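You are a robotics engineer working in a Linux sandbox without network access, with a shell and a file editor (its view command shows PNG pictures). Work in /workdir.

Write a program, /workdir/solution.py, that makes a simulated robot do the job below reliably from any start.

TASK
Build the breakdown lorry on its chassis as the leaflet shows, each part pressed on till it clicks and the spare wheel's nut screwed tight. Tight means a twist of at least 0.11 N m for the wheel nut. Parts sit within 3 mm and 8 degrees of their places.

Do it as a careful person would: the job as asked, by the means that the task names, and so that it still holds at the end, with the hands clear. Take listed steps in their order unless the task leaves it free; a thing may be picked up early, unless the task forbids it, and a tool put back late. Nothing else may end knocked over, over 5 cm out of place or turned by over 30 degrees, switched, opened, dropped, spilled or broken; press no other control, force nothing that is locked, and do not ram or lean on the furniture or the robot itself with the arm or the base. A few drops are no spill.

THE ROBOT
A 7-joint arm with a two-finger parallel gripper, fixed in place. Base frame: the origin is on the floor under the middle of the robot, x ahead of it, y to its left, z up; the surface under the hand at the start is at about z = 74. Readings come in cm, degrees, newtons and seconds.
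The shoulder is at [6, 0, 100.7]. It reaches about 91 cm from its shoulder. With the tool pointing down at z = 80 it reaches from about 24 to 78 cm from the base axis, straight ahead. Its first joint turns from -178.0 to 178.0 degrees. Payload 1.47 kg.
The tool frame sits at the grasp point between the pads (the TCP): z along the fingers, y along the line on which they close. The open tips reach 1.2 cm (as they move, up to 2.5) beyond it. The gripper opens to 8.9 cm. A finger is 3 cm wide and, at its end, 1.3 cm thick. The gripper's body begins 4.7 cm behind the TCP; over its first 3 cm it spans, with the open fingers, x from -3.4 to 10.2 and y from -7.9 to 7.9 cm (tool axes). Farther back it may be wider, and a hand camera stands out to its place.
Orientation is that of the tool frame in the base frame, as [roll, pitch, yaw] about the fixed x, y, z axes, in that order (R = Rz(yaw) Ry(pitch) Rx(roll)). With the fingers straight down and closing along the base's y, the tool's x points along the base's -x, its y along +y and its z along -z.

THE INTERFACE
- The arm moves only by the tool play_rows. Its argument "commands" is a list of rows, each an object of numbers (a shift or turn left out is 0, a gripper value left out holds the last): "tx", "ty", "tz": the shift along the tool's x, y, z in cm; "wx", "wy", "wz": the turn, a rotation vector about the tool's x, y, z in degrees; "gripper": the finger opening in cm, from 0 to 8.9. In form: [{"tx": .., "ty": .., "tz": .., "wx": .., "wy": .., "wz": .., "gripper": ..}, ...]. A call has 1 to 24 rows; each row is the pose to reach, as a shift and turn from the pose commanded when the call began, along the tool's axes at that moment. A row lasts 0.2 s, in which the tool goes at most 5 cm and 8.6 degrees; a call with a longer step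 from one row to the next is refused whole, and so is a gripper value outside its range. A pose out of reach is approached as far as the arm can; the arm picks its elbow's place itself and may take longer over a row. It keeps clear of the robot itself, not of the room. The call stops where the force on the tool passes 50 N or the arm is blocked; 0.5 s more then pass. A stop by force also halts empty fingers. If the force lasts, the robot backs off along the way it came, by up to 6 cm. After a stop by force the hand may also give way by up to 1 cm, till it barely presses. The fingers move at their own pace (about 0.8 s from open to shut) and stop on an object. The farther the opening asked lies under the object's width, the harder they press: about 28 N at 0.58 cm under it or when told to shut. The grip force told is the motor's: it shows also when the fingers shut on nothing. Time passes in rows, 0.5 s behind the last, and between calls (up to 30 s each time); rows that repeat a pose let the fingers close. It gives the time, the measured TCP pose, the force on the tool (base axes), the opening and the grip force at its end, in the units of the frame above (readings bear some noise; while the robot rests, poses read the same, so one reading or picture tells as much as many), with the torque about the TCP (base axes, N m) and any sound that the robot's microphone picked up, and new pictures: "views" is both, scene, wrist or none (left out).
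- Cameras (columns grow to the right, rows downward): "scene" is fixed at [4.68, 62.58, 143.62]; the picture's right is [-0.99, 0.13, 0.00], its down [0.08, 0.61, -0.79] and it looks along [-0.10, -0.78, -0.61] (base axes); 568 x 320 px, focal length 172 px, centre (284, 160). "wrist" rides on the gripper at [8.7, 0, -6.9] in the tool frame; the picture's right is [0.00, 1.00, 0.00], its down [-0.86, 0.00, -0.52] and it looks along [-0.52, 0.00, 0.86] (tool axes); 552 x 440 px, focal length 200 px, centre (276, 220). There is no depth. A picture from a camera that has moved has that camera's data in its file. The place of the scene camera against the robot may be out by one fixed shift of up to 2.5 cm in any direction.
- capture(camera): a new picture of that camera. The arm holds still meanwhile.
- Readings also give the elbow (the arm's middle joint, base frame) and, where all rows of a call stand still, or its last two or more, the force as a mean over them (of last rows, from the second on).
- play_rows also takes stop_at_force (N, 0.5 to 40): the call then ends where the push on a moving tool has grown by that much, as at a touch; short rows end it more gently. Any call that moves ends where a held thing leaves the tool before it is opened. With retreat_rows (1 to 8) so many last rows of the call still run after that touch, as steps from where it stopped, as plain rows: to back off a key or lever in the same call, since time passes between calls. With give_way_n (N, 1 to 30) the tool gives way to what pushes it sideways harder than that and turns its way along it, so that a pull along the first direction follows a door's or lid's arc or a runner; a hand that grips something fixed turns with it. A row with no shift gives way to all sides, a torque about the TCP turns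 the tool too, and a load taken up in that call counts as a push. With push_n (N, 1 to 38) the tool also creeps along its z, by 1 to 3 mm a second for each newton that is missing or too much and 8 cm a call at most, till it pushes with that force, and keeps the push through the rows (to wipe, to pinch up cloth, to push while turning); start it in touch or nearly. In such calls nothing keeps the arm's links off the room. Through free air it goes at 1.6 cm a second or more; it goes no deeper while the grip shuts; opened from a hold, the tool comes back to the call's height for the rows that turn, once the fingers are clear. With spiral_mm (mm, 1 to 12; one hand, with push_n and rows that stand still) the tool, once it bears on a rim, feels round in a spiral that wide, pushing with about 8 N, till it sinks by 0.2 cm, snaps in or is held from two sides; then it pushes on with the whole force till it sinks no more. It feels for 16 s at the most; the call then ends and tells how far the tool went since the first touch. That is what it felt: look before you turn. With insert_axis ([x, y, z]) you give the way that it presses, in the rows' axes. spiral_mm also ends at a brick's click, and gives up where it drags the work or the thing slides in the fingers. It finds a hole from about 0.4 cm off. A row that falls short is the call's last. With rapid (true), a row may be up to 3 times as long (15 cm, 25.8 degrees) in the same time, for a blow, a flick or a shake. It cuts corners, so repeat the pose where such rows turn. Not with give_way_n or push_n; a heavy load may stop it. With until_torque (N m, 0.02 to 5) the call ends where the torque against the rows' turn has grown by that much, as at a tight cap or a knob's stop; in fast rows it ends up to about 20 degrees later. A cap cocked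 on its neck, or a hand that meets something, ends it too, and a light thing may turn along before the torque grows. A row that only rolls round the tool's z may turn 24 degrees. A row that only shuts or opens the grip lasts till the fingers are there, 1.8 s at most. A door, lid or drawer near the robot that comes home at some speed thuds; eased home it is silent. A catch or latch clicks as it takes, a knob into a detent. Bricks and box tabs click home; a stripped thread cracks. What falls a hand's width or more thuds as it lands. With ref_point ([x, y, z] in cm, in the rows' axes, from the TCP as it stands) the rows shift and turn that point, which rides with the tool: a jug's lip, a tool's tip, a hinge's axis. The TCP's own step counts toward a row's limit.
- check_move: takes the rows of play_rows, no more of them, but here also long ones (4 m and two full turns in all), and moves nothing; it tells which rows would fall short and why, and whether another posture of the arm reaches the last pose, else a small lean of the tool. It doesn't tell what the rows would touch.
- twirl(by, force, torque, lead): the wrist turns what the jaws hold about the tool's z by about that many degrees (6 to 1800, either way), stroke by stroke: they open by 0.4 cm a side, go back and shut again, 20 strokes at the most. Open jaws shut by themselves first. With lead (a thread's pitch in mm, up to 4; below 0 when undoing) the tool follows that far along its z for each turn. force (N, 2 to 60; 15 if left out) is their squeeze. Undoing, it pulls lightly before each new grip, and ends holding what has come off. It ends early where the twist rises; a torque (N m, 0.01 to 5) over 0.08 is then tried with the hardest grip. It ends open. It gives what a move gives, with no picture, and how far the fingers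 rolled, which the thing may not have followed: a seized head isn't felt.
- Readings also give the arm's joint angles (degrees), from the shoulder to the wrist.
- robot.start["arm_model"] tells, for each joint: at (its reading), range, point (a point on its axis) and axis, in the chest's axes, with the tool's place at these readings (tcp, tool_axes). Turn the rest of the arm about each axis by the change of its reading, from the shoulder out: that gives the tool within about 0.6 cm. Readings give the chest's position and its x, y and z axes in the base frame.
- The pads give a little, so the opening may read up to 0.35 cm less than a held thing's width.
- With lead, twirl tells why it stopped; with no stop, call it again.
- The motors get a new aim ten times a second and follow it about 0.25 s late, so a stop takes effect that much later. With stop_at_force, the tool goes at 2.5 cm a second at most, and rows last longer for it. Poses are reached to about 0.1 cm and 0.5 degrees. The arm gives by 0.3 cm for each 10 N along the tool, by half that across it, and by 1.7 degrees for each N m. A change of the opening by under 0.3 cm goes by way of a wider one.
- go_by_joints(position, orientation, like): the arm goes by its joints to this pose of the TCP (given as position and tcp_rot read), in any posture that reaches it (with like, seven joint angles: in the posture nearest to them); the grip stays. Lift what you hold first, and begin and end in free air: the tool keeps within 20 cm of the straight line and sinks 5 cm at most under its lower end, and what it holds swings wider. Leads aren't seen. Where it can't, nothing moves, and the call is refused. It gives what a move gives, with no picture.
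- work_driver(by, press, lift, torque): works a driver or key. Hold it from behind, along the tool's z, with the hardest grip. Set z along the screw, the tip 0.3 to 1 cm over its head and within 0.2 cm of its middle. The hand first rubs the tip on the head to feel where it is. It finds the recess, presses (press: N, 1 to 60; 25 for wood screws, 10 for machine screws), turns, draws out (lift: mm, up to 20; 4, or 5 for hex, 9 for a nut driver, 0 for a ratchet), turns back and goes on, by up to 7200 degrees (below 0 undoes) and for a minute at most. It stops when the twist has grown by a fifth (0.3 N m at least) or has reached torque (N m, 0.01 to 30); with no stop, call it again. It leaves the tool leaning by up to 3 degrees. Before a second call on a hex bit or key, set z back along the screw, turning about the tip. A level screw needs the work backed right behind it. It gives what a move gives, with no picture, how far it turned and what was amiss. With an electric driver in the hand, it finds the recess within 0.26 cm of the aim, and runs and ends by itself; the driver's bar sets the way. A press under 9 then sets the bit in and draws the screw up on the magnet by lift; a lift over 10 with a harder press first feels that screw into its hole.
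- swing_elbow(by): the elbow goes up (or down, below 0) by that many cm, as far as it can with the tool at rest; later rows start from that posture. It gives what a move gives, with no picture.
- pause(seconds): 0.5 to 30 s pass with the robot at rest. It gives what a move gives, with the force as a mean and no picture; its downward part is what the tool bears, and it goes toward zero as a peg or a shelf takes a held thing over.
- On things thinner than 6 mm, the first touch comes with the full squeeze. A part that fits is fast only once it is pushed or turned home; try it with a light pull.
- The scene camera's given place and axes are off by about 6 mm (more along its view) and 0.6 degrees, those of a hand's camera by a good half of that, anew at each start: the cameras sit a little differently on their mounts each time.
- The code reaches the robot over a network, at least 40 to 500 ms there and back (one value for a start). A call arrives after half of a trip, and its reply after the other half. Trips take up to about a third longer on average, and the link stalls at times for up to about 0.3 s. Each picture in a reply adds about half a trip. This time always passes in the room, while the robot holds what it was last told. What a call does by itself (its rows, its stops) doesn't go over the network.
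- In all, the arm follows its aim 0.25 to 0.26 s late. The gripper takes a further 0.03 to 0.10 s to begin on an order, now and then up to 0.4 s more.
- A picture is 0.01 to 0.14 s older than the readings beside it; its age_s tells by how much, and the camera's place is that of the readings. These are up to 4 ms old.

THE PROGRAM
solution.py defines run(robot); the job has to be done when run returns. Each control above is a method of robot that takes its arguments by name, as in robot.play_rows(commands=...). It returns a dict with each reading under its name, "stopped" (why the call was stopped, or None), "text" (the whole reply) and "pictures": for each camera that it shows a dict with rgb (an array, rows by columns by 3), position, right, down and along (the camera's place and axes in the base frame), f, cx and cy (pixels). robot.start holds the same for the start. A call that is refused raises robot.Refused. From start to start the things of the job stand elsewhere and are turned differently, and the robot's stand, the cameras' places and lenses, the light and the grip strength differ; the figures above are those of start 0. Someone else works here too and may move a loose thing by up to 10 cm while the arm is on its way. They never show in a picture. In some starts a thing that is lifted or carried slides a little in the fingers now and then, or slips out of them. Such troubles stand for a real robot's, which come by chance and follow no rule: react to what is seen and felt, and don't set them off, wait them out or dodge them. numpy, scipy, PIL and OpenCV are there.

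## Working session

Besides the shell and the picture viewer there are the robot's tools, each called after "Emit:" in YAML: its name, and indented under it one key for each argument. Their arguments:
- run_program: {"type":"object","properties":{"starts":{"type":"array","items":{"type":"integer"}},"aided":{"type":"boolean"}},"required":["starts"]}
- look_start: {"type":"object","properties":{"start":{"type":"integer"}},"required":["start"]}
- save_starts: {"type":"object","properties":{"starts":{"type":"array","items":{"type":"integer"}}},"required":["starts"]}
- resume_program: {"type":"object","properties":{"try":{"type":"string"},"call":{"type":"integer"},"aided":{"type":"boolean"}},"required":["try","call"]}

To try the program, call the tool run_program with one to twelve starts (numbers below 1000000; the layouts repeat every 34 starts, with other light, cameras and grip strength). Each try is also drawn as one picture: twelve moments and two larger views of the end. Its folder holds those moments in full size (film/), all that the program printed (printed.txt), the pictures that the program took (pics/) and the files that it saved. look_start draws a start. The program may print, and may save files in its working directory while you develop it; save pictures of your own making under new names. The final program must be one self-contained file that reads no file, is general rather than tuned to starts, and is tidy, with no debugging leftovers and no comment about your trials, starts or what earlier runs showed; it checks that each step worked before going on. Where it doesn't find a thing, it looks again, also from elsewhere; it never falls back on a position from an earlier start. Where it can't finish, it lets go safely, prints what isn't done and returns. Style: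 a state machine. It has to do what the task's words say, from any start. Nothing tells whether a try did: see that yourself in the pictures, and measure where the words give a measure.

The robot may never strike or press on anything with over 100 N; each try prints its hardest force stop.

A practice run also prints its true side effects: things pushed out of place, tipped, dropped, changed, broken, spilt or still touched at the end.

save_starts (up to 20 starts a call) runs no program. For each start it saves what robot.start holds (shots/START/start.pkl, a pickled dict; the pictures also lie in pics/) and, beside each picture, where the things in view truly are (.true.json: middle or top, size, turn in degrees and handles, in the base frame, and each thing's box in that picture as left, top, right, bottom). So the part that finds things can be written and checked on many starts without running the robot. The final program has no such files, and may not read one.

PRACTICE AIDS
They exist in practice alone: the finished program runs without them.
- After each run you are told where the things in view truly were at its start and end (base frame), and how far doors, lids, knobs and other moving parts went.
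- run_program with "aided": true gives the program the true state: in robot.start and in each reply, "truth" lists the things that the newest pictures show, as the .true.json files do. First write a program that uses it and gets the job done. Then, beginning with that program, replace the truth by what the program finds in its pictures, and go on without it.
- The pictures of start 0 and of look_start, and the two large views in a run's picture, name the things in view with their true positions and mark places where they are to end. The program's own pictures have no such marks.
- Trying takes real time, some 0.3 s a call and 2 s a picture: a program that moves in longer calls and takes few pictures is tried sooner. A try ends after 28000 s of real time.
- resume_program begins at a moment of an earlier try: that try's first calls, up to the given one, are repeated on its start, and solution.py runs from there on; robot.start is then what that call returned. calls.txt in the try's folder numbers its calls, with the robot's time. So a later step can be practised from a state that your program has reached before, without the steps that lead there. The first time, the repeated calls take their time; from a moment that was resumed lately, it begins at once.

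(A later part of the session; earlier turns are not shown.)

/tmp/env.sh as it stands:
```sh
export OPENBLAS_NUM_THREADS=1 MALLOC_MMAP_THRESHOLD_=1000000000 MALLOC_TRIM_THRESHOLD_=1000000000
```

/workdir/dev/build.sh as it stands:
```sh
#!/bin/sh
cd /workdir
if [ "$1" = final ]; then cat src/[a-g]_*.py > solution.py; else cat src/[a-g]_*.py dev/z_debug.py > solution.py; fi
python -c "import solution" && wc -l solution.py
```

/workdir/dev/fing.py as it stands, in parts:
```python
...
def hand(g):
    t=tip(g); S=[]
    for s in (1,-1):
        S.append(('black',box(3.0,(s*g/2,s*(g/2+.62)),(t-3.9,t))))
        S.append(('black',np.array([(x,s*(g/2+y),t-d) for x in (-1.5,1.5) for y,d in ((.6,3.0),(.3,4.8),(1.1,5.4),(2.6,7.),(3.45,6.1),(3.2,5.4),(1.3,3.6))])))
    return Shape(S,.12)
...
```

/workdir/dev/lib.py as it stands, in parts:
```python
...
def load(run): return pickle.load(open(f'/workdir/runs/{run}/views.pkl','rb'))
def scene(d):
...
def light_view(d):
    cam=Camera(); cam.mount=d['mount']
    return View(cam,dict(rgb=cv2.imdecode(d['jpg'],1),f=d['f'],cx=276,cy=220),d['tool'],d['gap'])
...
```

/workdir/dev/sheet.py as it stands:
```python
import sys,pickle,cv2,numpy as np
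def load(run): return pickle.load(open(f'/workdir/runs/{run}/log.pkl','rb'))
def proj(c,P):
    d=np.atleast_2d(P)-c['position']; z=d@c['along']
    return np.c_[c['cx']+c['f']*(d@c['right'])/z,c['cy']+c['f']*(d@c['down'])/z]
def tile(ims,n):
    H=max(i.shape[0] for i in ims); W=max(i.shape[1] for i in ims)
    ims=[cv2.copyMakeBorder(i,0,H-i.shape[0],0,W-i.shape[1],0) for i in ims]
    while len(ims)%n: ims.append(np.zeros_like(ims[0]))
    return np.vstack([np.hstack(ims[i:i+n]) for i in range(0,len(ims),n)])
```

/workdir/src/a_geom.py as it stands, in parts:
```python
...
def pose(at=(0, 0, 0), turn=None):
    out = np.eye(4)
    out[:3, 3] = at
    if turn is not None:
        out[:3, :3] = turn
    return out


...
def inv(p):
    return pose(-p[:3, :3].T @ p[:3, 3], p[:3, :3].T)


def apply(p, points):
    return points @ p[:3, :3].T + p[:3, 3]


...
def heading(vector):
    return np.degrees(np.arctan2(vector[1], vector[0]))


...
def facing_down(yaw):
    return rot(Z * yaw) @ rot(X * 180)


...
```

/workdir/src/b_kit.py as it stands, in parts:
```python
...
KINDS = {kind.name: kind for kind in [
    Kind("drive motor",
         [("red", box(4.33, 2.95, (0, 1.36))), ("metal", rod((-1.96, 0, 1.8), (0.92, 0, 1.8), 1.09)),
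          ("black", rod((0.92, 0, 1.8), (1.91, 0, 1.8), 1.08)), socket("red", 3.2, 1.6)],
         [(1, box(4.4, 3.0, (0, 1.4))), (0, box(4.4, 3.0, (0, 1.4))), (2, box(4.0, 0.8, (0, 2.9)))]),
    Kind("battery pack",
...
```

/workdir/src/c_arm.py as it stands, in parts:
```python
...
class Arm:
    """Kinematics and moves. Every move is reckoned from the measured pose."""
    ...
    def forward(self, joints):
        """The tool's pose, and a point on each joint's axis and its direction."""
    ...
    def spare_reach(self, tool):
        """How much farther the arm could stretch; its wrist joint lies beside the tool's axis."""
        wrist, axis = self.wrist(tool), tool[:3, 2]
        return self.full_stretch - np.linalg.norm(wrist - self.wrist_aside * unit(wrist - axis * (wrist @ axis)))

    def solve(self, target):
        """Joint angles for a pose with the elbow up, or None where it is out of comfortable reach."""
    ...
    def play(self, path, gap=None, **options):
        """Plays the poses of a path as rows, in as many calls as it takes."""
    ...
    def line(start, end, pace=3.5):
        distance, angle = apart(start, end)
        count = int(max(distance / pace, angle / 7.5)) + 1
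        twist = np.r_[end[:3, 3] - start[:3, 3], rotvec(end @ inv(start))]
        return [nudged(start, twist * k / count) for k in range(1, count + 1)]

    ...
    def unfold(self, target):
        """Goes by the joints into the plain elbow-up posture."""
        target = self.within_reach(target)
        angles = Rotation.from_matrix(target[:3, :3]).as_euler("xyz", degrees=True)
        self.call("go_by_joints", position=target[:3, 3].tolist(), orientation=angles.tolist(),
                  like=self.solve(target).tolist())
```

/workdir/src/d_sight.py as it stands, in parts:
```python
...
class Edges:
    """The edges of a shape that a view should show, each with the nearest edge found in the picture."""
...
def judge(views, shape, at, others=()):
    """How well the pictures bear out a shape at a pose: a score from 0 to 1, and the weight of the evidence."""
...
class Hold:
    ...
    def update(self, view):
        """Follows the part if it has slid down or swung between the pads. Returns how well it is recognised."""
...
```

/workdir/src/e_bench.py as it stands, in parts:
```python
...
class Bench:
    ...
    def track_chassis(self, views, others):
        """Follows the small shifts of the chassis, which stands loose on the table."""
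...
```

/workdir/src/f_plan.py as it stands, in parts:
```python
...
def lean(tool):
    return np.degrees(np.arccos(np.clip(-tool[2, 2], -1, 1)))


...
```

View /workdir/runs/015_start9/film.png

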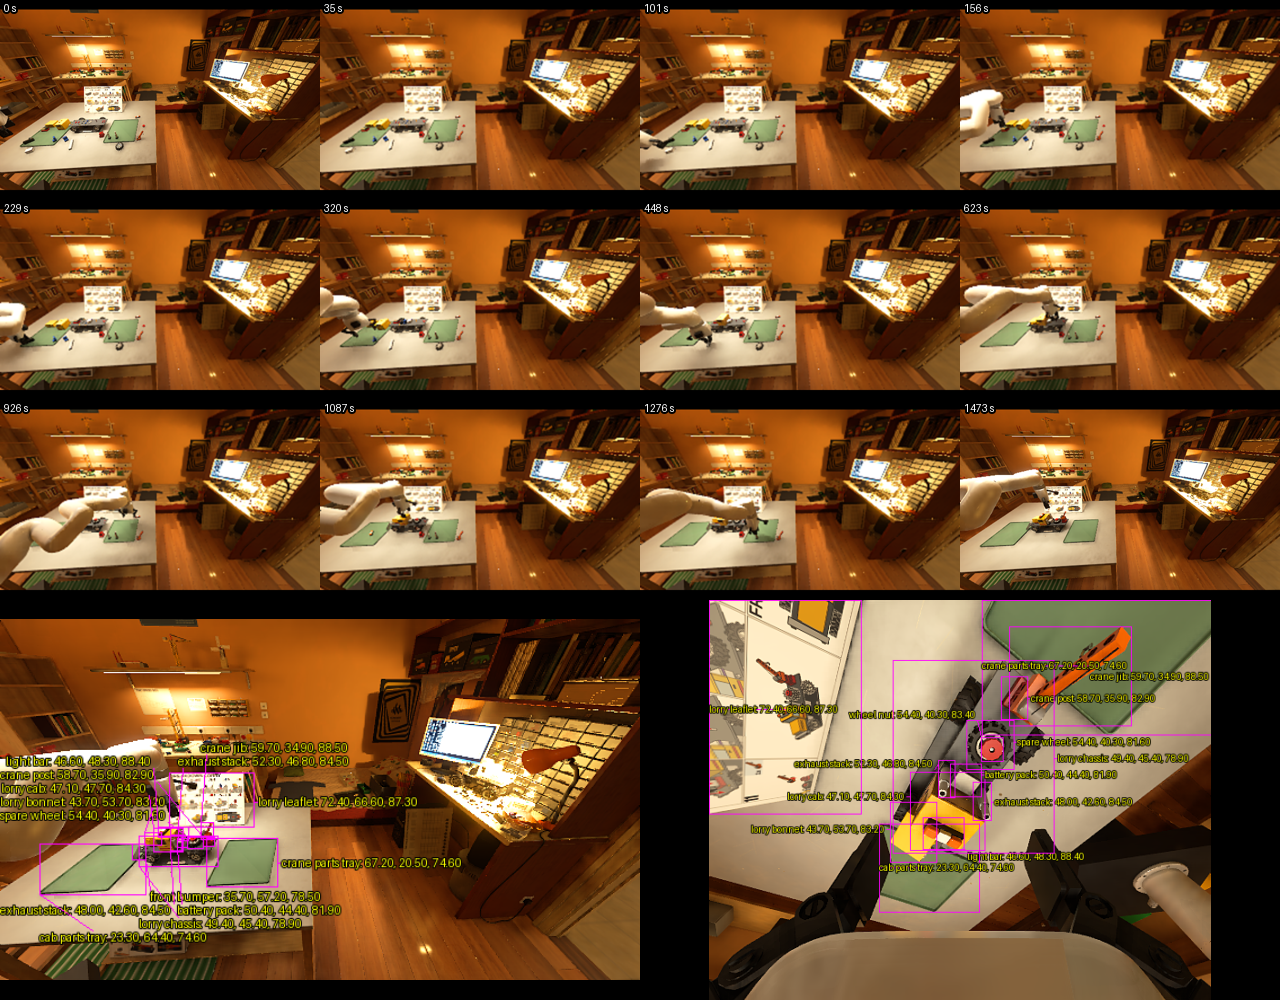

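```bash
cd /workdir/dev; . /tmp/env.sh; python - <<'E'
from lib import *
S,model=pickle.load(open('/workdir/runs/015_start9/snaps.pkl','rb'))
d=[d for d in S if d['state']=='set_down' and d['call']==280][0]
tool=d['plan'][2]@inv(d['held']); print(tool, lean(tool))
for n,p in d['mounted']:
    P=apply(inv(tool)@d['chassis']@p,KINDS[n].shape.cloud); m=np.maximum.reduce([-3.5-P[:,0],P[:,0]-10.4,abs(P[:,1])-7.9]); i=m.argmin(); print(n,P[i],'%.2f'%m[i],'dist %.1f'%np.hypot(*(apply(tool,P[i])-d['plan'][2][:3,3])[:2]))
class R: pass
r=R(); r.start=pickle.load(open('/workdir/shots/0/start.pkl','rb'))
S,model=pickle.load(open('/workdir/runs/015_start16/snaps.pkl','rb')); r.start.update(model); a=Arm(r); print(a.limits.T, a.wrist_back,a.wrist_aside,a.full_stretch)
for j in ([21.3,74.5,42.4,53.9,6.7,30,-70],[28.5,77.1,34.8,43,0,30,-70]):
    t,p,ax=a.forward(np.array(j)); print(t[:3,3],lean(t),'elbow',p[3],'wrist',p[5],p[6])
d=[d for d in S if d['state']=='approach' and d['part'][0]=='bonnet']
for x in d[:2]:
    t=x['part'][1]@x['entry'][0]; print(t[:3].round(2).tolist(),lean(t),a.solve(t),a.solve(t@pose(-5.5*Z)),a.spare_reach(t))
E
sed -n '/==== bonnet try 1/,/==== bonnet try 5/p' ../runs/015_start16/trace.txt | cut -c1-290
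```

```text
[[-0.56  0.5  -0.66 24.01]
 [ 0.32  0.87  0.38 62.13]
 [ 0.77  0.   -0.64 77.3 ]
 [ 0.    0.    0.    1.  ]] 50.0
battery pack [-14.28  -2.97 -26.16] 10.78 dist 30.3
drive motor [ -6.85   1.31 -17.72] 3.35 dist 19.0
dashboard [-10.37  -1.93 -23.25] 6.87 dist 25.5
seat [-12.06  -3.55 -25.6 ] 8.56 dist 28.5
seat [-12.56  -0.8  -26.19] 9.06 dist 29.1
cab [ -6.81  -3.74 -23.62] 3.31 dist 23.7
bumper [ -5.    -1.95 -13.44] 1.50 dist 14.6
bonnet [ -4.83  -0.85 -16.6 ] 1.33 dist 16.8
spare wheel [-17.66  -3.39 -29.06] 14.16 dist 34.7
wheel nut [-17.43  -4.03 -31.32] 13.93 dist 36.4
[[-170. -111. -170.    2. -170.  -90. -170.]
 [ 170.  113.  170.  176.  170.  173.  170.]] 24.67952675764026 7.602549507824304 64.88677580904938
[61.73 59.96 81.72] 50.2766131763062 elbow [ 31.97  13.95 104.81] wrist [54.3  39.37 95.43] [61.55 48.44 91.29]
[64.56 60.59 81.78] 45.558707996943454 elbow [ 30.5   16.74 103.06] wrist [54.53 41.26 95.66] [62.4  50.12 92.27]
[[0.0, 1.0, 0.01, 61.33], [0.64, -0.01, 0.77, 62.71], [0.77, 0.0, -0.64, 78.65]] 50.0047766721068 [ 41.53  80.93   2.25  32.49  53.22  42.51 -81.51] [ 38.87  63.66   2.2   56.94  60.47  40.24 -92.1 ] 0.44303161832063154
[[0.01, 1.0, 0.01, 61.32], [0.64, -0.01, 0.77, 62.68], [0.77, 0.0, -0.64, 78.65]] 50.01283923852559 [ 41.57  80.21   2.28  33.76  53.65  41.96 -81.97] [ 38.91  63.43   2.21  57.35  60.67  39.95 -92.2 ] 0.5107760458889317
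[166 460s] choose>locate ==== bonnet try 1
[169 475s] locate>prepare  views 2 score 0.83 up 1.00 est-true [0.05 0.08 0.  ] -0.4 tilt 0 lead 243
[169 475s] prepare>approach final False w 5.8 q 0.00 skew 0 lean 50 tip [1.17 0.   2.88]
[171 491s] approach RAISED Blocked('the arm fell short') [ 21.3  74.5  42.4  53.9   6.7  30.  -70. ] [61.69 59.91 81.78] spare 2.5
[174 499s] recover>choose  above 0.85
[174 499s] choose>locate ==== bonnet try 3
[178 515s] locate>prepare  views 2 score 0.80 up 1.00 est-true [0.05 0.05 0.01] -0.6 tilt 0 lead 185
[178 515s] prepare>approach final False w 5.8 q 0.00 skew 0 lean 50 tip [1.17 0.   2.88]
     ! 182 approach stopped in row 9: the arm was blocked (forearm o None [0.7, 0.0, -0.7] [62.44, 62.01, 81.71] 
[182 534s] approach RAISED Blocked('stopped in row 9: the arm was blocked (forearm on something outside); the commanded pose is now the measured one') [ 29.5  77.6  33.7  42.1  16.7  33.2 -72.8] [62.44 62.01 81.71] spare 0.9
[183 535s] recover>choose  above 0.85
[183 535s] choose>search ==== bonnet try 5
[220 671s] choose>search ==== bonnet try 10
[237 721s] search>choose +bonnet[61.34 65.53 76.28]up1.0s0.77
[237 721s] choose>locate ==== bonnet try 11
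[242 745s] locate>prepare  views 2 score 0.80 up 1.00 est-true [0.07 0.08 0.  ] -0.4 tilt 0 lead 147
[242 745s] prepare>approach final False w 5.8 q 0.00 skew 0 lean 50 tip [1.17 0.   2.88]
     ! 244 approach stopped in row 3: the arm was blocked (forearm o None [0.6, -0.4, 0.3] [62.61, 59.4, 83.04] 
[244 759s] approach RAISED Blocked('stopped in row 3: the arm was blocked (forearm on something outside); the commanded pose is now the measured one') [ 15.6  78.6  54.9  54.5 -14.3  29.8 -60. ] [62.61 59.4  83.04] spare 2.5
[245 761s] recover>choose  above 0.81
[245 761s] choose>locate ==== bonnet try 13
[251 785s] locate>prepare  views 2 score 0.85 up 1.00 est-true [0.04 0.07 0.01] -0.5 tilt 0 lead 231
[251 785s] prepare>approach final False w 5.8 q 0.00 skew 0 lean 50 tip [1.17 0.   2.88]
     ! 255 approach stopped in row 8: the arm was blocked (forearm o None [-0.4, 0.1, 0.0] [62.4, 61.76, 81.69] 
[255 802s] approach RAISED Blocked('stopped in row 8: the arm was blocked (forearm on something outside); the commanded pose is now the measured one') [ 28.9  77.2  33.9  43.1  17.4  33.3 -74.1] [62.4  61.76 81.69] spare 1.1
[256 804s] recover>choose  above 0.81
[256 804s] choose RAISED Unfinished('the bonnet could not be mounted') [ 19.9  65.9  36.8  62.1  19.9  28.8 -77.4] [62.19 57.88 84.66] spare 3.8
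[257 806s] give_up>None 
```

View /workdir/runs/015_start16/film.png

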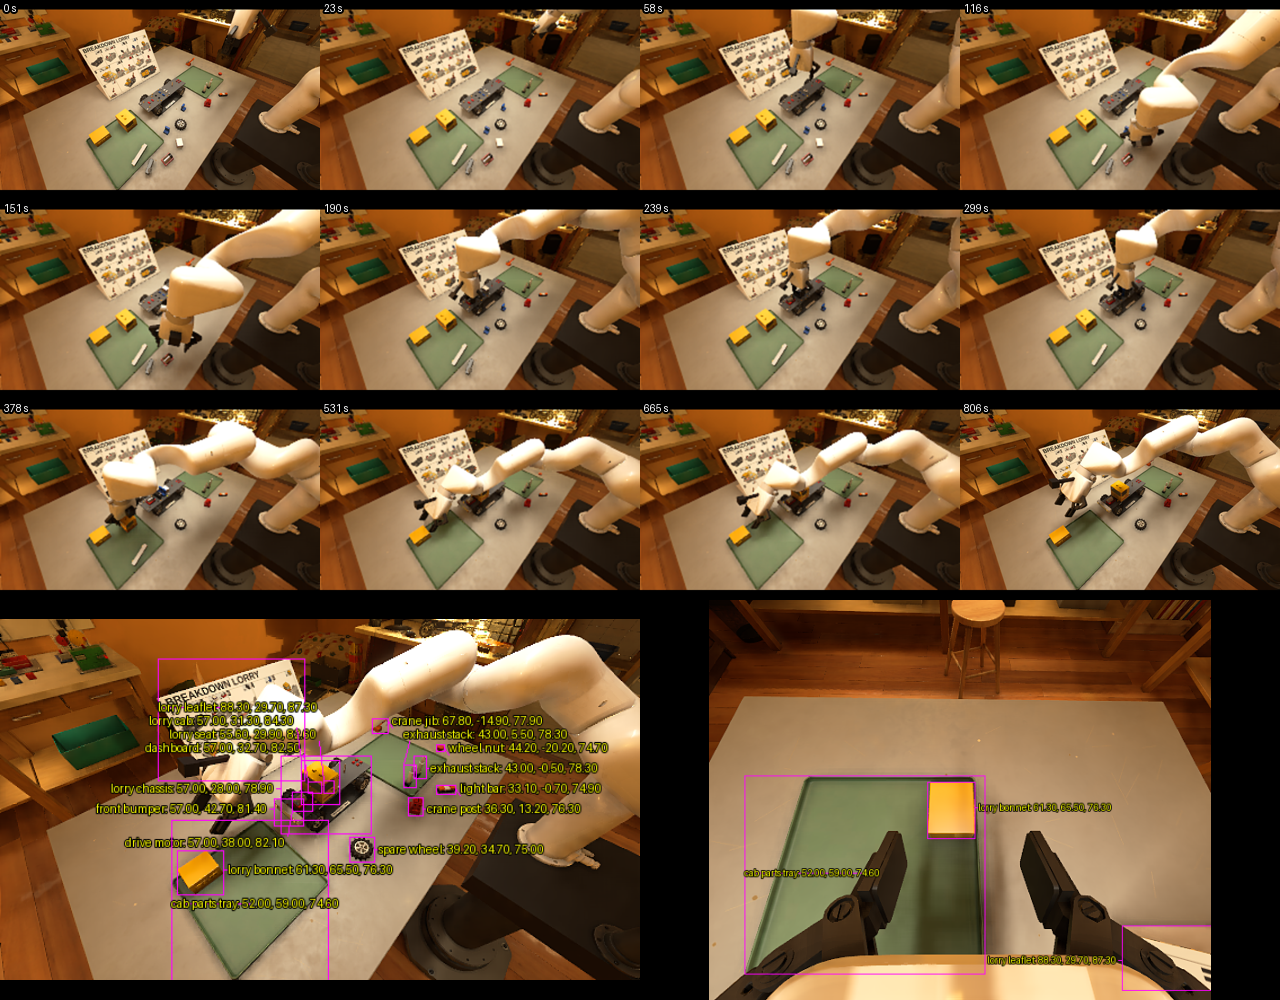

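```bash
cd /workdir/dev; . /tmp/env.sh; python - <<'E'
from lib import *
class R: pass
r=R(); r.start=pickle.load(open('/workdir/shots/0/start.pkl','rb'))
S,model=pickle.load(open('/workdir/runs/015_start16/snaps.pkl','rb')); r.start.update(model); a=Arm(r)
d=[d for d in S if d['state']=='approach' and d['part'][0]=='bonnet'][0]
P=np.vstack([apply(d['chassis']@p,KINDS[n].shape.cloud) for n,p in d['mounted']])
def seg(A,B):
    t=np.clip((P-A)@(B-A)/((B-A)@(B-A)),0,1); D=np.linalg.norm(P-A-t[:,None]*(B-A),axis=1); i=D.argmin(); return '%.1f at t=%.2f'%(D[i],t[i])
for j in ([21.3,74.5,42.4,53.9,6.7,30,-70],[29.5,77.6,33.7,42.1,16.7,33.2,-72.8],[15.6,78.6,54.9,54.5,-14.3,29.8,-60],[28.9,77.2,33.9,43.1,17.4,33.3,-74.1],[41.53,80.93,2.25,32.49,53.22,42.51,-81.51]):
    t,p,ax=a.forward(np.array(j)); w=t[:3,3]-a.wrist_back*t[:3,2]
    s=np.sign(ax[4]@(p[5]-p[3]))
    print('line',seg(p[3],p[5]),'| axis',seg(p[5]-s*ax[4]*34,p[5]),'| wrist',seg(p[5],w),'| hand',seg(w,t[:3,3]-8*t[:3,2]), p[4],ax[5])
    i=np.linalg.norm(P-p[5],axis=1).argmin()
E
python - <<'E'
import cv2,glob
print(glob.glob('/workdir/start0/pics/*'),glob.glob('/workdir/runs/*/film/*')[:5])
im=cv2.imread('/workdir/runs/015_start16/film.png')
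a=cv2.resize(im[620:860,120:600],None,fx=2,fy=2,interpolation=cv2.INTER_CUBIC)
b=cv2.resize(im[410:570,320:560],(720,480),interpolation=cv2.INTER_CUBIC)
import numpy as np; cv2.imwrite('/tmp/o.png',np.hstack([a,b]))
E
```

```text
line 9.4 at t=0.94 | axis 9.5 at t=0.98 | wrist 9.6 at t=0.00 | hand 10.2 at t=0.70 [54.3  39.37 95.43] [-0.34  0.6   0.72]
line 10.1 at t=0.88 | axis 10.6 at t=0.92 | wrist 10.9 at t=0.00 | hand 11.4 at t=0.59 [54.27 41.65 95.32] [-0.3   0.61  0.73]
line 9.0 at t=0.96 | axis 9.0 at t=0.99 | wrist 9.0 at t=0.00 | hand 10.9 at t=0.76 [55.22 38.08 95.54] [-0.51  0.56  0.66]
line 10.0 at t=0.88 | axis 10.4 at t=0.93 | wrist 10.7 at t=0.00 | hand 11.2 at t=0.60 [54.38 41.37 95.3 ] [-0.29  0.61  0.74]
line 9.7 at t=0.86 | axis 10.4 at t=0.90 | wrist 10.9 at t=0.00 | hand 9.7 at t=0.45 [53.66 43.12 93.65] [-0.14  0.64  0.76]
['/workdir/start0/pics/000_scene.png', '/workdir/start0/pics/000_wrist.json', '/workdir/start0/pics/000_scene.json', '/workdir/start0/pics/000_wrist.png'] []
```

View /tmp/o.png

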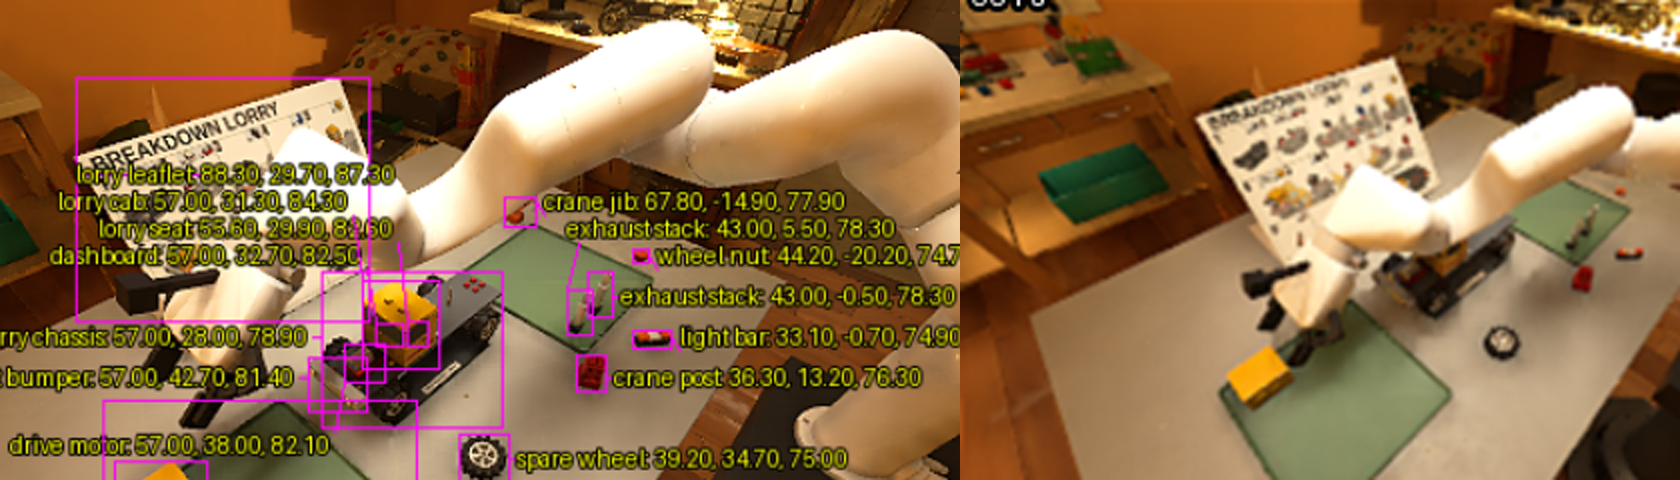

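```bash
cd /workdir; cat dev/t_plan.py; ls shots | tr '\n' ' '; cat src/a_geom.py src/c_arm.py > solution.py; cat >> solution.py <<'E'
import pickle
def run(robot):
    arm=Arm(robot); out=[]; sc=robot.start['pictures']['scene']; eye=np.array(sc['position'])
    at=eye+np.array(sc['along'])*46*1.0+np.array([22,0,0]); at[2]=112
    look=heading(at-eye)
    for yaw in (look+90,look,look-90):
        t=pose(at,facing_down(yaw))
        print(at,arm.solve(t))
        try: arm.unfold(t)
        except Blocked as e: print(e); continue
        r=arm.play([arm.pose],views='scene'); out.append((r['pictures']['scene'],arm.pose,arm.forward(arm.joints)))
    pickle.dump(out,open('hand.pkl','wb'))
E
```

```text
from lib import *
import json
class R: pass
def layout(s):
    st=pickle.load(open(f'/workdir/shots/{s}/start.pkl','rb')); T={}
    for f in glob.glob(f'/workdir/shots/{s}/pics/*.true.json'):
        d=json.load(open(f)); d=d if isinstance(d,list) else d.get('things',d)
        for t in d: T[(t['name'],tuple(t['centre']))]=t
    T=list(T.values()); r=R(); r.start=st; arm=Arm(r); B=Bench()
    stacks=sorted([t['centre'] for t in T if t['name']=='exhaust stack'],key=lambda c:-c[1])
    yaw=-45 if s==9 else -90; R_=rot(Z*yaw); c=np.array([*stacks[0][:2],80.6])-R_@(22.5,-14,0)
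    ch=[t for t in T if t['name']=='lorry chassis']
    if ch and np.linalg.norm(c[:2]-ch[0]['centre'][:2])>.3: print('chassis guess off',c,ch[0]['centre'])
    B.stand=B.chassis=truepose(ch[0]) if ch else pose(c,R_)
    B.trays=[(tray_rim(13,12.5),B.chassis@pose((x,-5,-6.6))) for x in(-31,31)]
    for t in T:
        n=TN.get(t['name'],t['name'])
        if n in KINDS:
            at=truepose(t)
            if t['tilt']:
                k=KINDS[n]; rest=k.rests[1 if n=='light bar' else 2]; at=spin(Z,t['yaw']+(180 if n=='dashboard' else 0)-heading(rest[:,1])+90)@rest; at=shifted(at,np.r_[t['centre'][:2]-apply(at,k.shape.middle)[:2],74])
            B.loose.append(Part(KINDS[n],at))
    B.table=(np.abs(apply(inv(B.chassis),GRID)[...,:2]-(0,5))<(56,35)).all(2)
    return arm,B
if __name__=='__main__':
  for s in map(int,sys.argv[1:]):
    arm,B=layout(s); out=[]; t0=time.time()
    for n,pl in LEAFLET:
        c=[p for p in B.loose if p.kind.name==n]
        if not c: B.loose.append(Part(KINDS[n],pose(pl))); B.mount(B.loose[-1],pose(pl)); continue
        part=c[0]; P=plan_mounting(arm,B,part,pose(pl),part)
        for _ in range(3):
            if P is not None: break
            t1=time.time(); Q=plan_set_down(arm,B,part,pose(pl)) or plan_set_down(arm,B,part,pose(pl),True)
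            out.append(f'[{n} r={np.hypot(*(part.at[:2,3]-(6,0))):.0f} '+('STUCK]' if Q is None else f'skew {apart(Q.grasp.tool,Q.grasp.entry)[1]:.0f} lean {lean(part.at@Q.grasp.entry):.0f}->{lean(Q.goal@Q.grasp.tool):.0f} tilt {between(Q.goal[:3,2],Z):.0f} {time.time()-t1:.0f}s]'))
            if Q is None: break
            part.at=Q.rest
            P=plan_mounting(arm,B,part,pose(pl),part)
        if P is None: pass
        else:
            g=P.grasp; tl=B.chassis@P.goal@g.tool; loc=P.goal@g.tool; tip=apply(loc,Z*tip_reach(g.width))-pl
            if len(sys.argv)==2: print(n.ljust(14),'w %.1f q %.2f lean %.0f toolx %4.0f'%(g.width,g.quality,lean(tl),heading(loc[:,0])),'tip',tip,'room %.2f %.2f'%(Station(arm,B,part.at,part).clearance(part.at@g.tool,g.width,g.width+.6),Station(arm,B,B.chassis@P.goal,part).clearance(tl,g.width,g.width+.6)))
            elif g.quality<0 or lean(tl)>1: out.append(f'{n} q={g.quality:.1f} lean {lean(tl):.0f}')
        B.mount(part,pose(pl))
    print(s,'%.0fs'%(time.time()-t0),'; '.join(out))
0 1 10 11 12 13 14 15 16 17 18 19 2 20 21 22 23 24 25 26 27 28 29 3 30 31 32 33 4 5 6 7 8 9 
```

Emit:
run_program:
  starts: [0]
  aided: true

```text
start 0: the program ran to its end; ended at 16 s after 6 calls; force stops 0; side effects: none; picture: runs/016_start0/film.png
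truly, at the start (base frame, cm): spare wheel middle [47.9, -8.3, 75.0], turned 97.0 degrees; drive motor middle [60.0, 31.8, 75.8], turned -87.0 degrees; lorry bonnet middle [49.4, 16.1, 76.3], turned -110.0 degrees; front bumper middle [40.8, 28.4, 74.8], turned -170.0 degrees; dashboard middle [51.1, 6.6, 75.9], turned -113.0 degrees; lorry seat middle [52.8, 44.5, 76.0], turned -98.0 degrees; lorry seat middle [38.6, -5.5, 76.0], turned 1.0 degrees; lorry cab middle [63.6, 17.8, 78.1], turned -88.0 degrees; battery pack middle [40.5, 8.5, 75.3], turned 19.0 degrees; exhaust stack middle [48.0, -29.5, 78.3], turned -89.0 degrees; exhaust stack middle [48.0, -35.5, 78.3], turned -90.0 degrees; crane post middle [64.4, -56.3, 76.3], turned 176.0 degrees; crane jib middle [37.1, -35.9, 77.9], turned 113.0 degrees; light bar middle [38.2, -43.8, 74.9], turned -157.0 degrees; wheel nut middle [37.7, -10.6, 74.7], turned 63.0 degrees; crane parts tray middle [57.0, -38.0, 74.6], turned -90.0 degrees
truly, at the end (base frame, cm): spare wheel middle [47.9, -8.3, 75.0], turned 97.0 degrees; drive motor middle [60.0, 31.8, 75.8], turned -87.0 degrees; lorry bonnet middle [49.4, 16.1, 76.3], turned -110.0 degrees; front bumper middle [40.8, 28.4, 74.8], turned -170.0 degrees; dashboard middle [51.1, 6.6, 75.9], turned -113.0 degrees; lorry seat middle [52.8, 44.5, 76.0], turned -98.0 degrees; lorry seat middle [38.6, -5.5, 76.0], turned 1.0 degrees; lorry cab middle [63.6, 17.8, 78.1], turned -88.0 degrees; battery pack middle [40.5, 8.5, 75.3], turned 19.0 degrees; wheel nut middle [37.7, -10.6, 74.7], turned 63.0 degrees
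[ 21.9972  26.5988 112.    ] [ 5.89654884e+01 -3.12396138e+01  3.47915938e-05  1.20446475e+02
 -4.61416975e-03  9.07915982e+01  3.32726634e+01]
[ 21.9972  26.5988 112.    ] [ 5.89681898e+01 -3.12252157e+01  1.72222222e-04  1.20436588e+02
 -4.53252654e-03  9.07870915e+01  1.23275483e+02]
[ 21.9972  26.5988 112.    ] [ 5.89550877e+01 -3.12222470e+01 -4.94312661e-04  1.20434551e+02
 -4.87556128e-03  9.07861491e+01 -1.46738194e+02]
```

```bash
cd /workdir; sh dev/build.sh; cd dev; . /tmp/env.sh; python - <<'E'
from lib import *
out=pickle.load(open('/workdir/runs/016_start0/hand.pkl','rb')); ims=[]; S=4
for k,(p,tool,(t,pv,ax)) in enumerate(out):
    R=np.array([p['right'],p['down'],p['along']]); 
    def pr(P): l=(P-p['position'])@R.T; return l[...,:2]/l[...,2:]*p['f']+(p['cx']-.5,p['cy']-.5)
    u=tool[:3,0] if k!=1 else tool[:3,1]
    a,b=np.meshgrid(np.arange(-16,16,1/16),np.arange(-36,5,1/16)); P=tool[:3,3]+a[...,None]*u+b[...,None]*tool[:3,2]
    q=pr(P).astype(np.float32); im=cv2.remap(p['rgb'][:,:,::-1].copy(),q[...,0],q[...,1],cv2.INTER_CUBIC)
    for x in range(-15,16,5): cv2.line(im,((x+16)*16,0),((x+16)*16,700),(255,255,0),1); cv2.putText(im,str(x),((x+16)*16+2,12),0,.45,(255,255,255),1)
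    for z in range(-35,5,5): cv2.line(im,(0,(z+36)*16),(512,(z+36)*16),(255,255,0),1); cv2.putText(im,str(z),(2,(z+36)*16+13),0,.45,(255,255,255),1)
    ims.append(im); print(apply(inv(tool),np.array(p['position'])),apply(inv(tool),pv[5]),ax[5]@tool[:3,:3])
cv2.imwrite('/tmp/o.png',np.hstack(ims))
E
```

```text
2086 solution.py
[ -0.18 -40.   -31.54] [ -6.46   4.05 -24.66] [-0.53 -0.85  0.  ]
[-40.04  -0.16 -31.52] [  3.99   6.49 -24.68] [-0.85  0.52 -0.  ]
[ -0.04  39.93 -31.61] [  6.33  -4.21 -24.66] [ 0.55  0.83 -0.  ]
```

View /tmp/o.png

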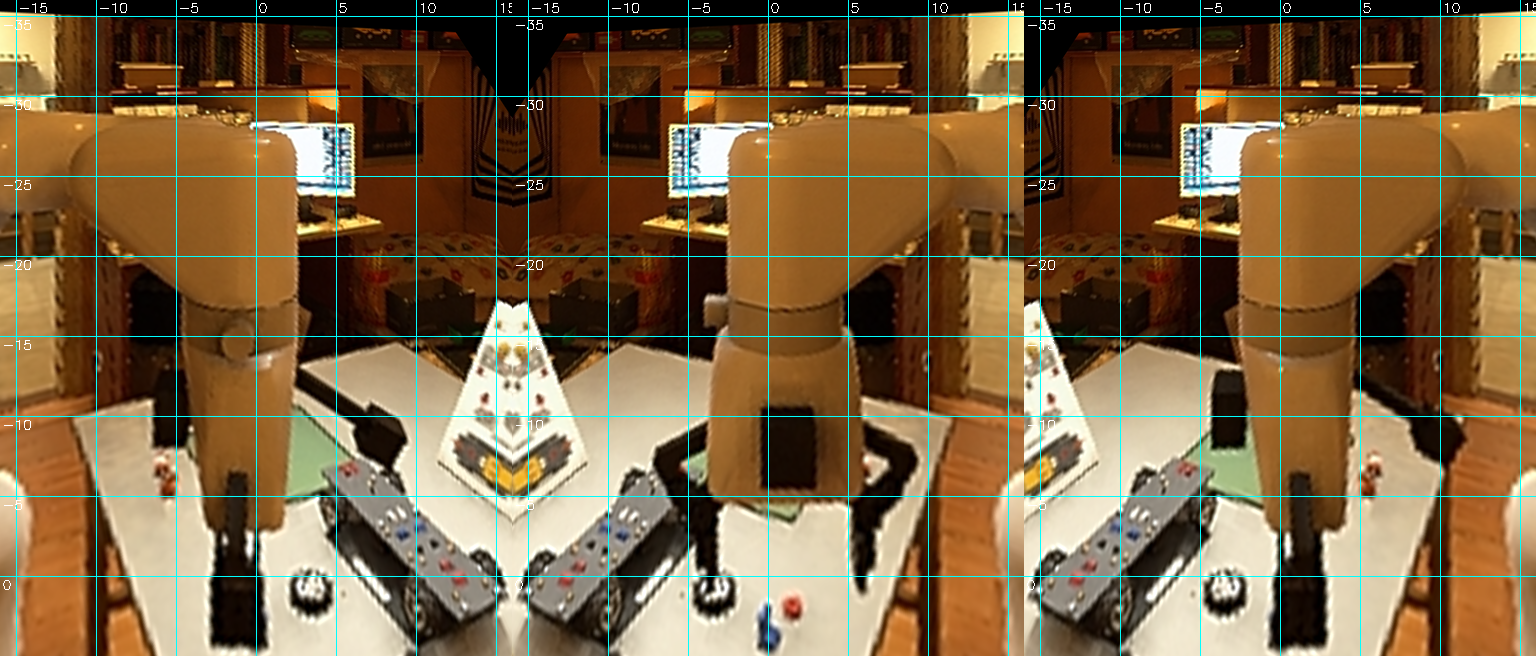

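```bash
cd /workdir/dev; . /tmp/env.sh; cat > t_insp.py <<'E'
from lib import *
import collections
S=collections.defaultdict(list)
for f in sorted(glob.glob('/workdir/runs/01[45]_start*/views.pkl')):
    L=[d for d in pickle.load(open(f,'rb')) if d['state']=='inspect']
    if not L: continue
    V=[light_view(d) for d in L]; _,B=scene(L[0]); B.track_chassis(V,[])
    bodies=[(k.shape,B.chassis@p) for k,p in B.mounted]
    for i,(k,p) in enumerate(B.mounted):
        others=bodies[:i]+bodies[i+1:]; at=bodies[i][1]
        size=sum(Edges(v,k.shape,at,1.5,others).size.sum() for v in V)
        S[i,k.name].append((size,judge(V,k.shape,at,others)[0],judge(V,k.shape,at@pose((0,1.0,.5)),others)[0]))
for k,v in S.items():
    v=np.array(v); print(k,'size',np.percentile(v[:,0],[0,50]).round(),'score',np.percentile(v[:,1],[0,10,50]),'shifted',np.percentile(v[:,2],[50,100]))
E
python t_insp.py
```

```text
(0, 'battery pack') size [153. 161.] score [0.59 0.6  0.63] shifted [0.25 0.3 ]
(1, 'drive motor') size [0. 0.] score [0. 0. 0.] shifted [0. 0.]
(2, 'dashboard') size [0. 0.] score [0. 0. 0.] shifted [0. 0.]
(3, 'seat') size [0. 0.] score [0. 0. 0.] shifted [0. 0.]
(4, 'seat') size [0. 0.] score [0. 0. 0.] shifted [0. 0.]
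(5, 'cab') size [565. 573.] score [0.7  0.72 0.77] shifted [0.39 0.46]
(6, 'bumper') size [232. 266.] score [0.62 0.63 0.66] shifted [0.43 0.49]
(7, 'bonnet') size [365. 389.] score [0.74 0.78 0.82] shifted [0.39 0.45]
(8, 'spare wheel') size [406. 414.] score [0.55 0.55 0.57] shifted [0.36 0.42]
(9, 'wheel nut') size [171. 172.] score [0.57 0.57 0.6 ] shifted [0.25 0.32]
(10, 'light bar') size [355. 372.] score [0.53 0.54 0.56] shifted [0.13 0.18]
(11, 'exhaust stack') size [207. 213.] score [0.58 0.6  0.66] shifted [0.28 0.38]
(12, 'exhaust stack') size [173. 177.] score [0.53 0.54 0.58] shifted [0.13 0.15]
(13, 'crane post') size [179. 228.] score [0.64 0.65 0.69] shifted [0.29 0.37]
(14, 'crane jib') size [513. 732.] score [0.53 0.64 0.66] shifted [0.3  0.35]
```

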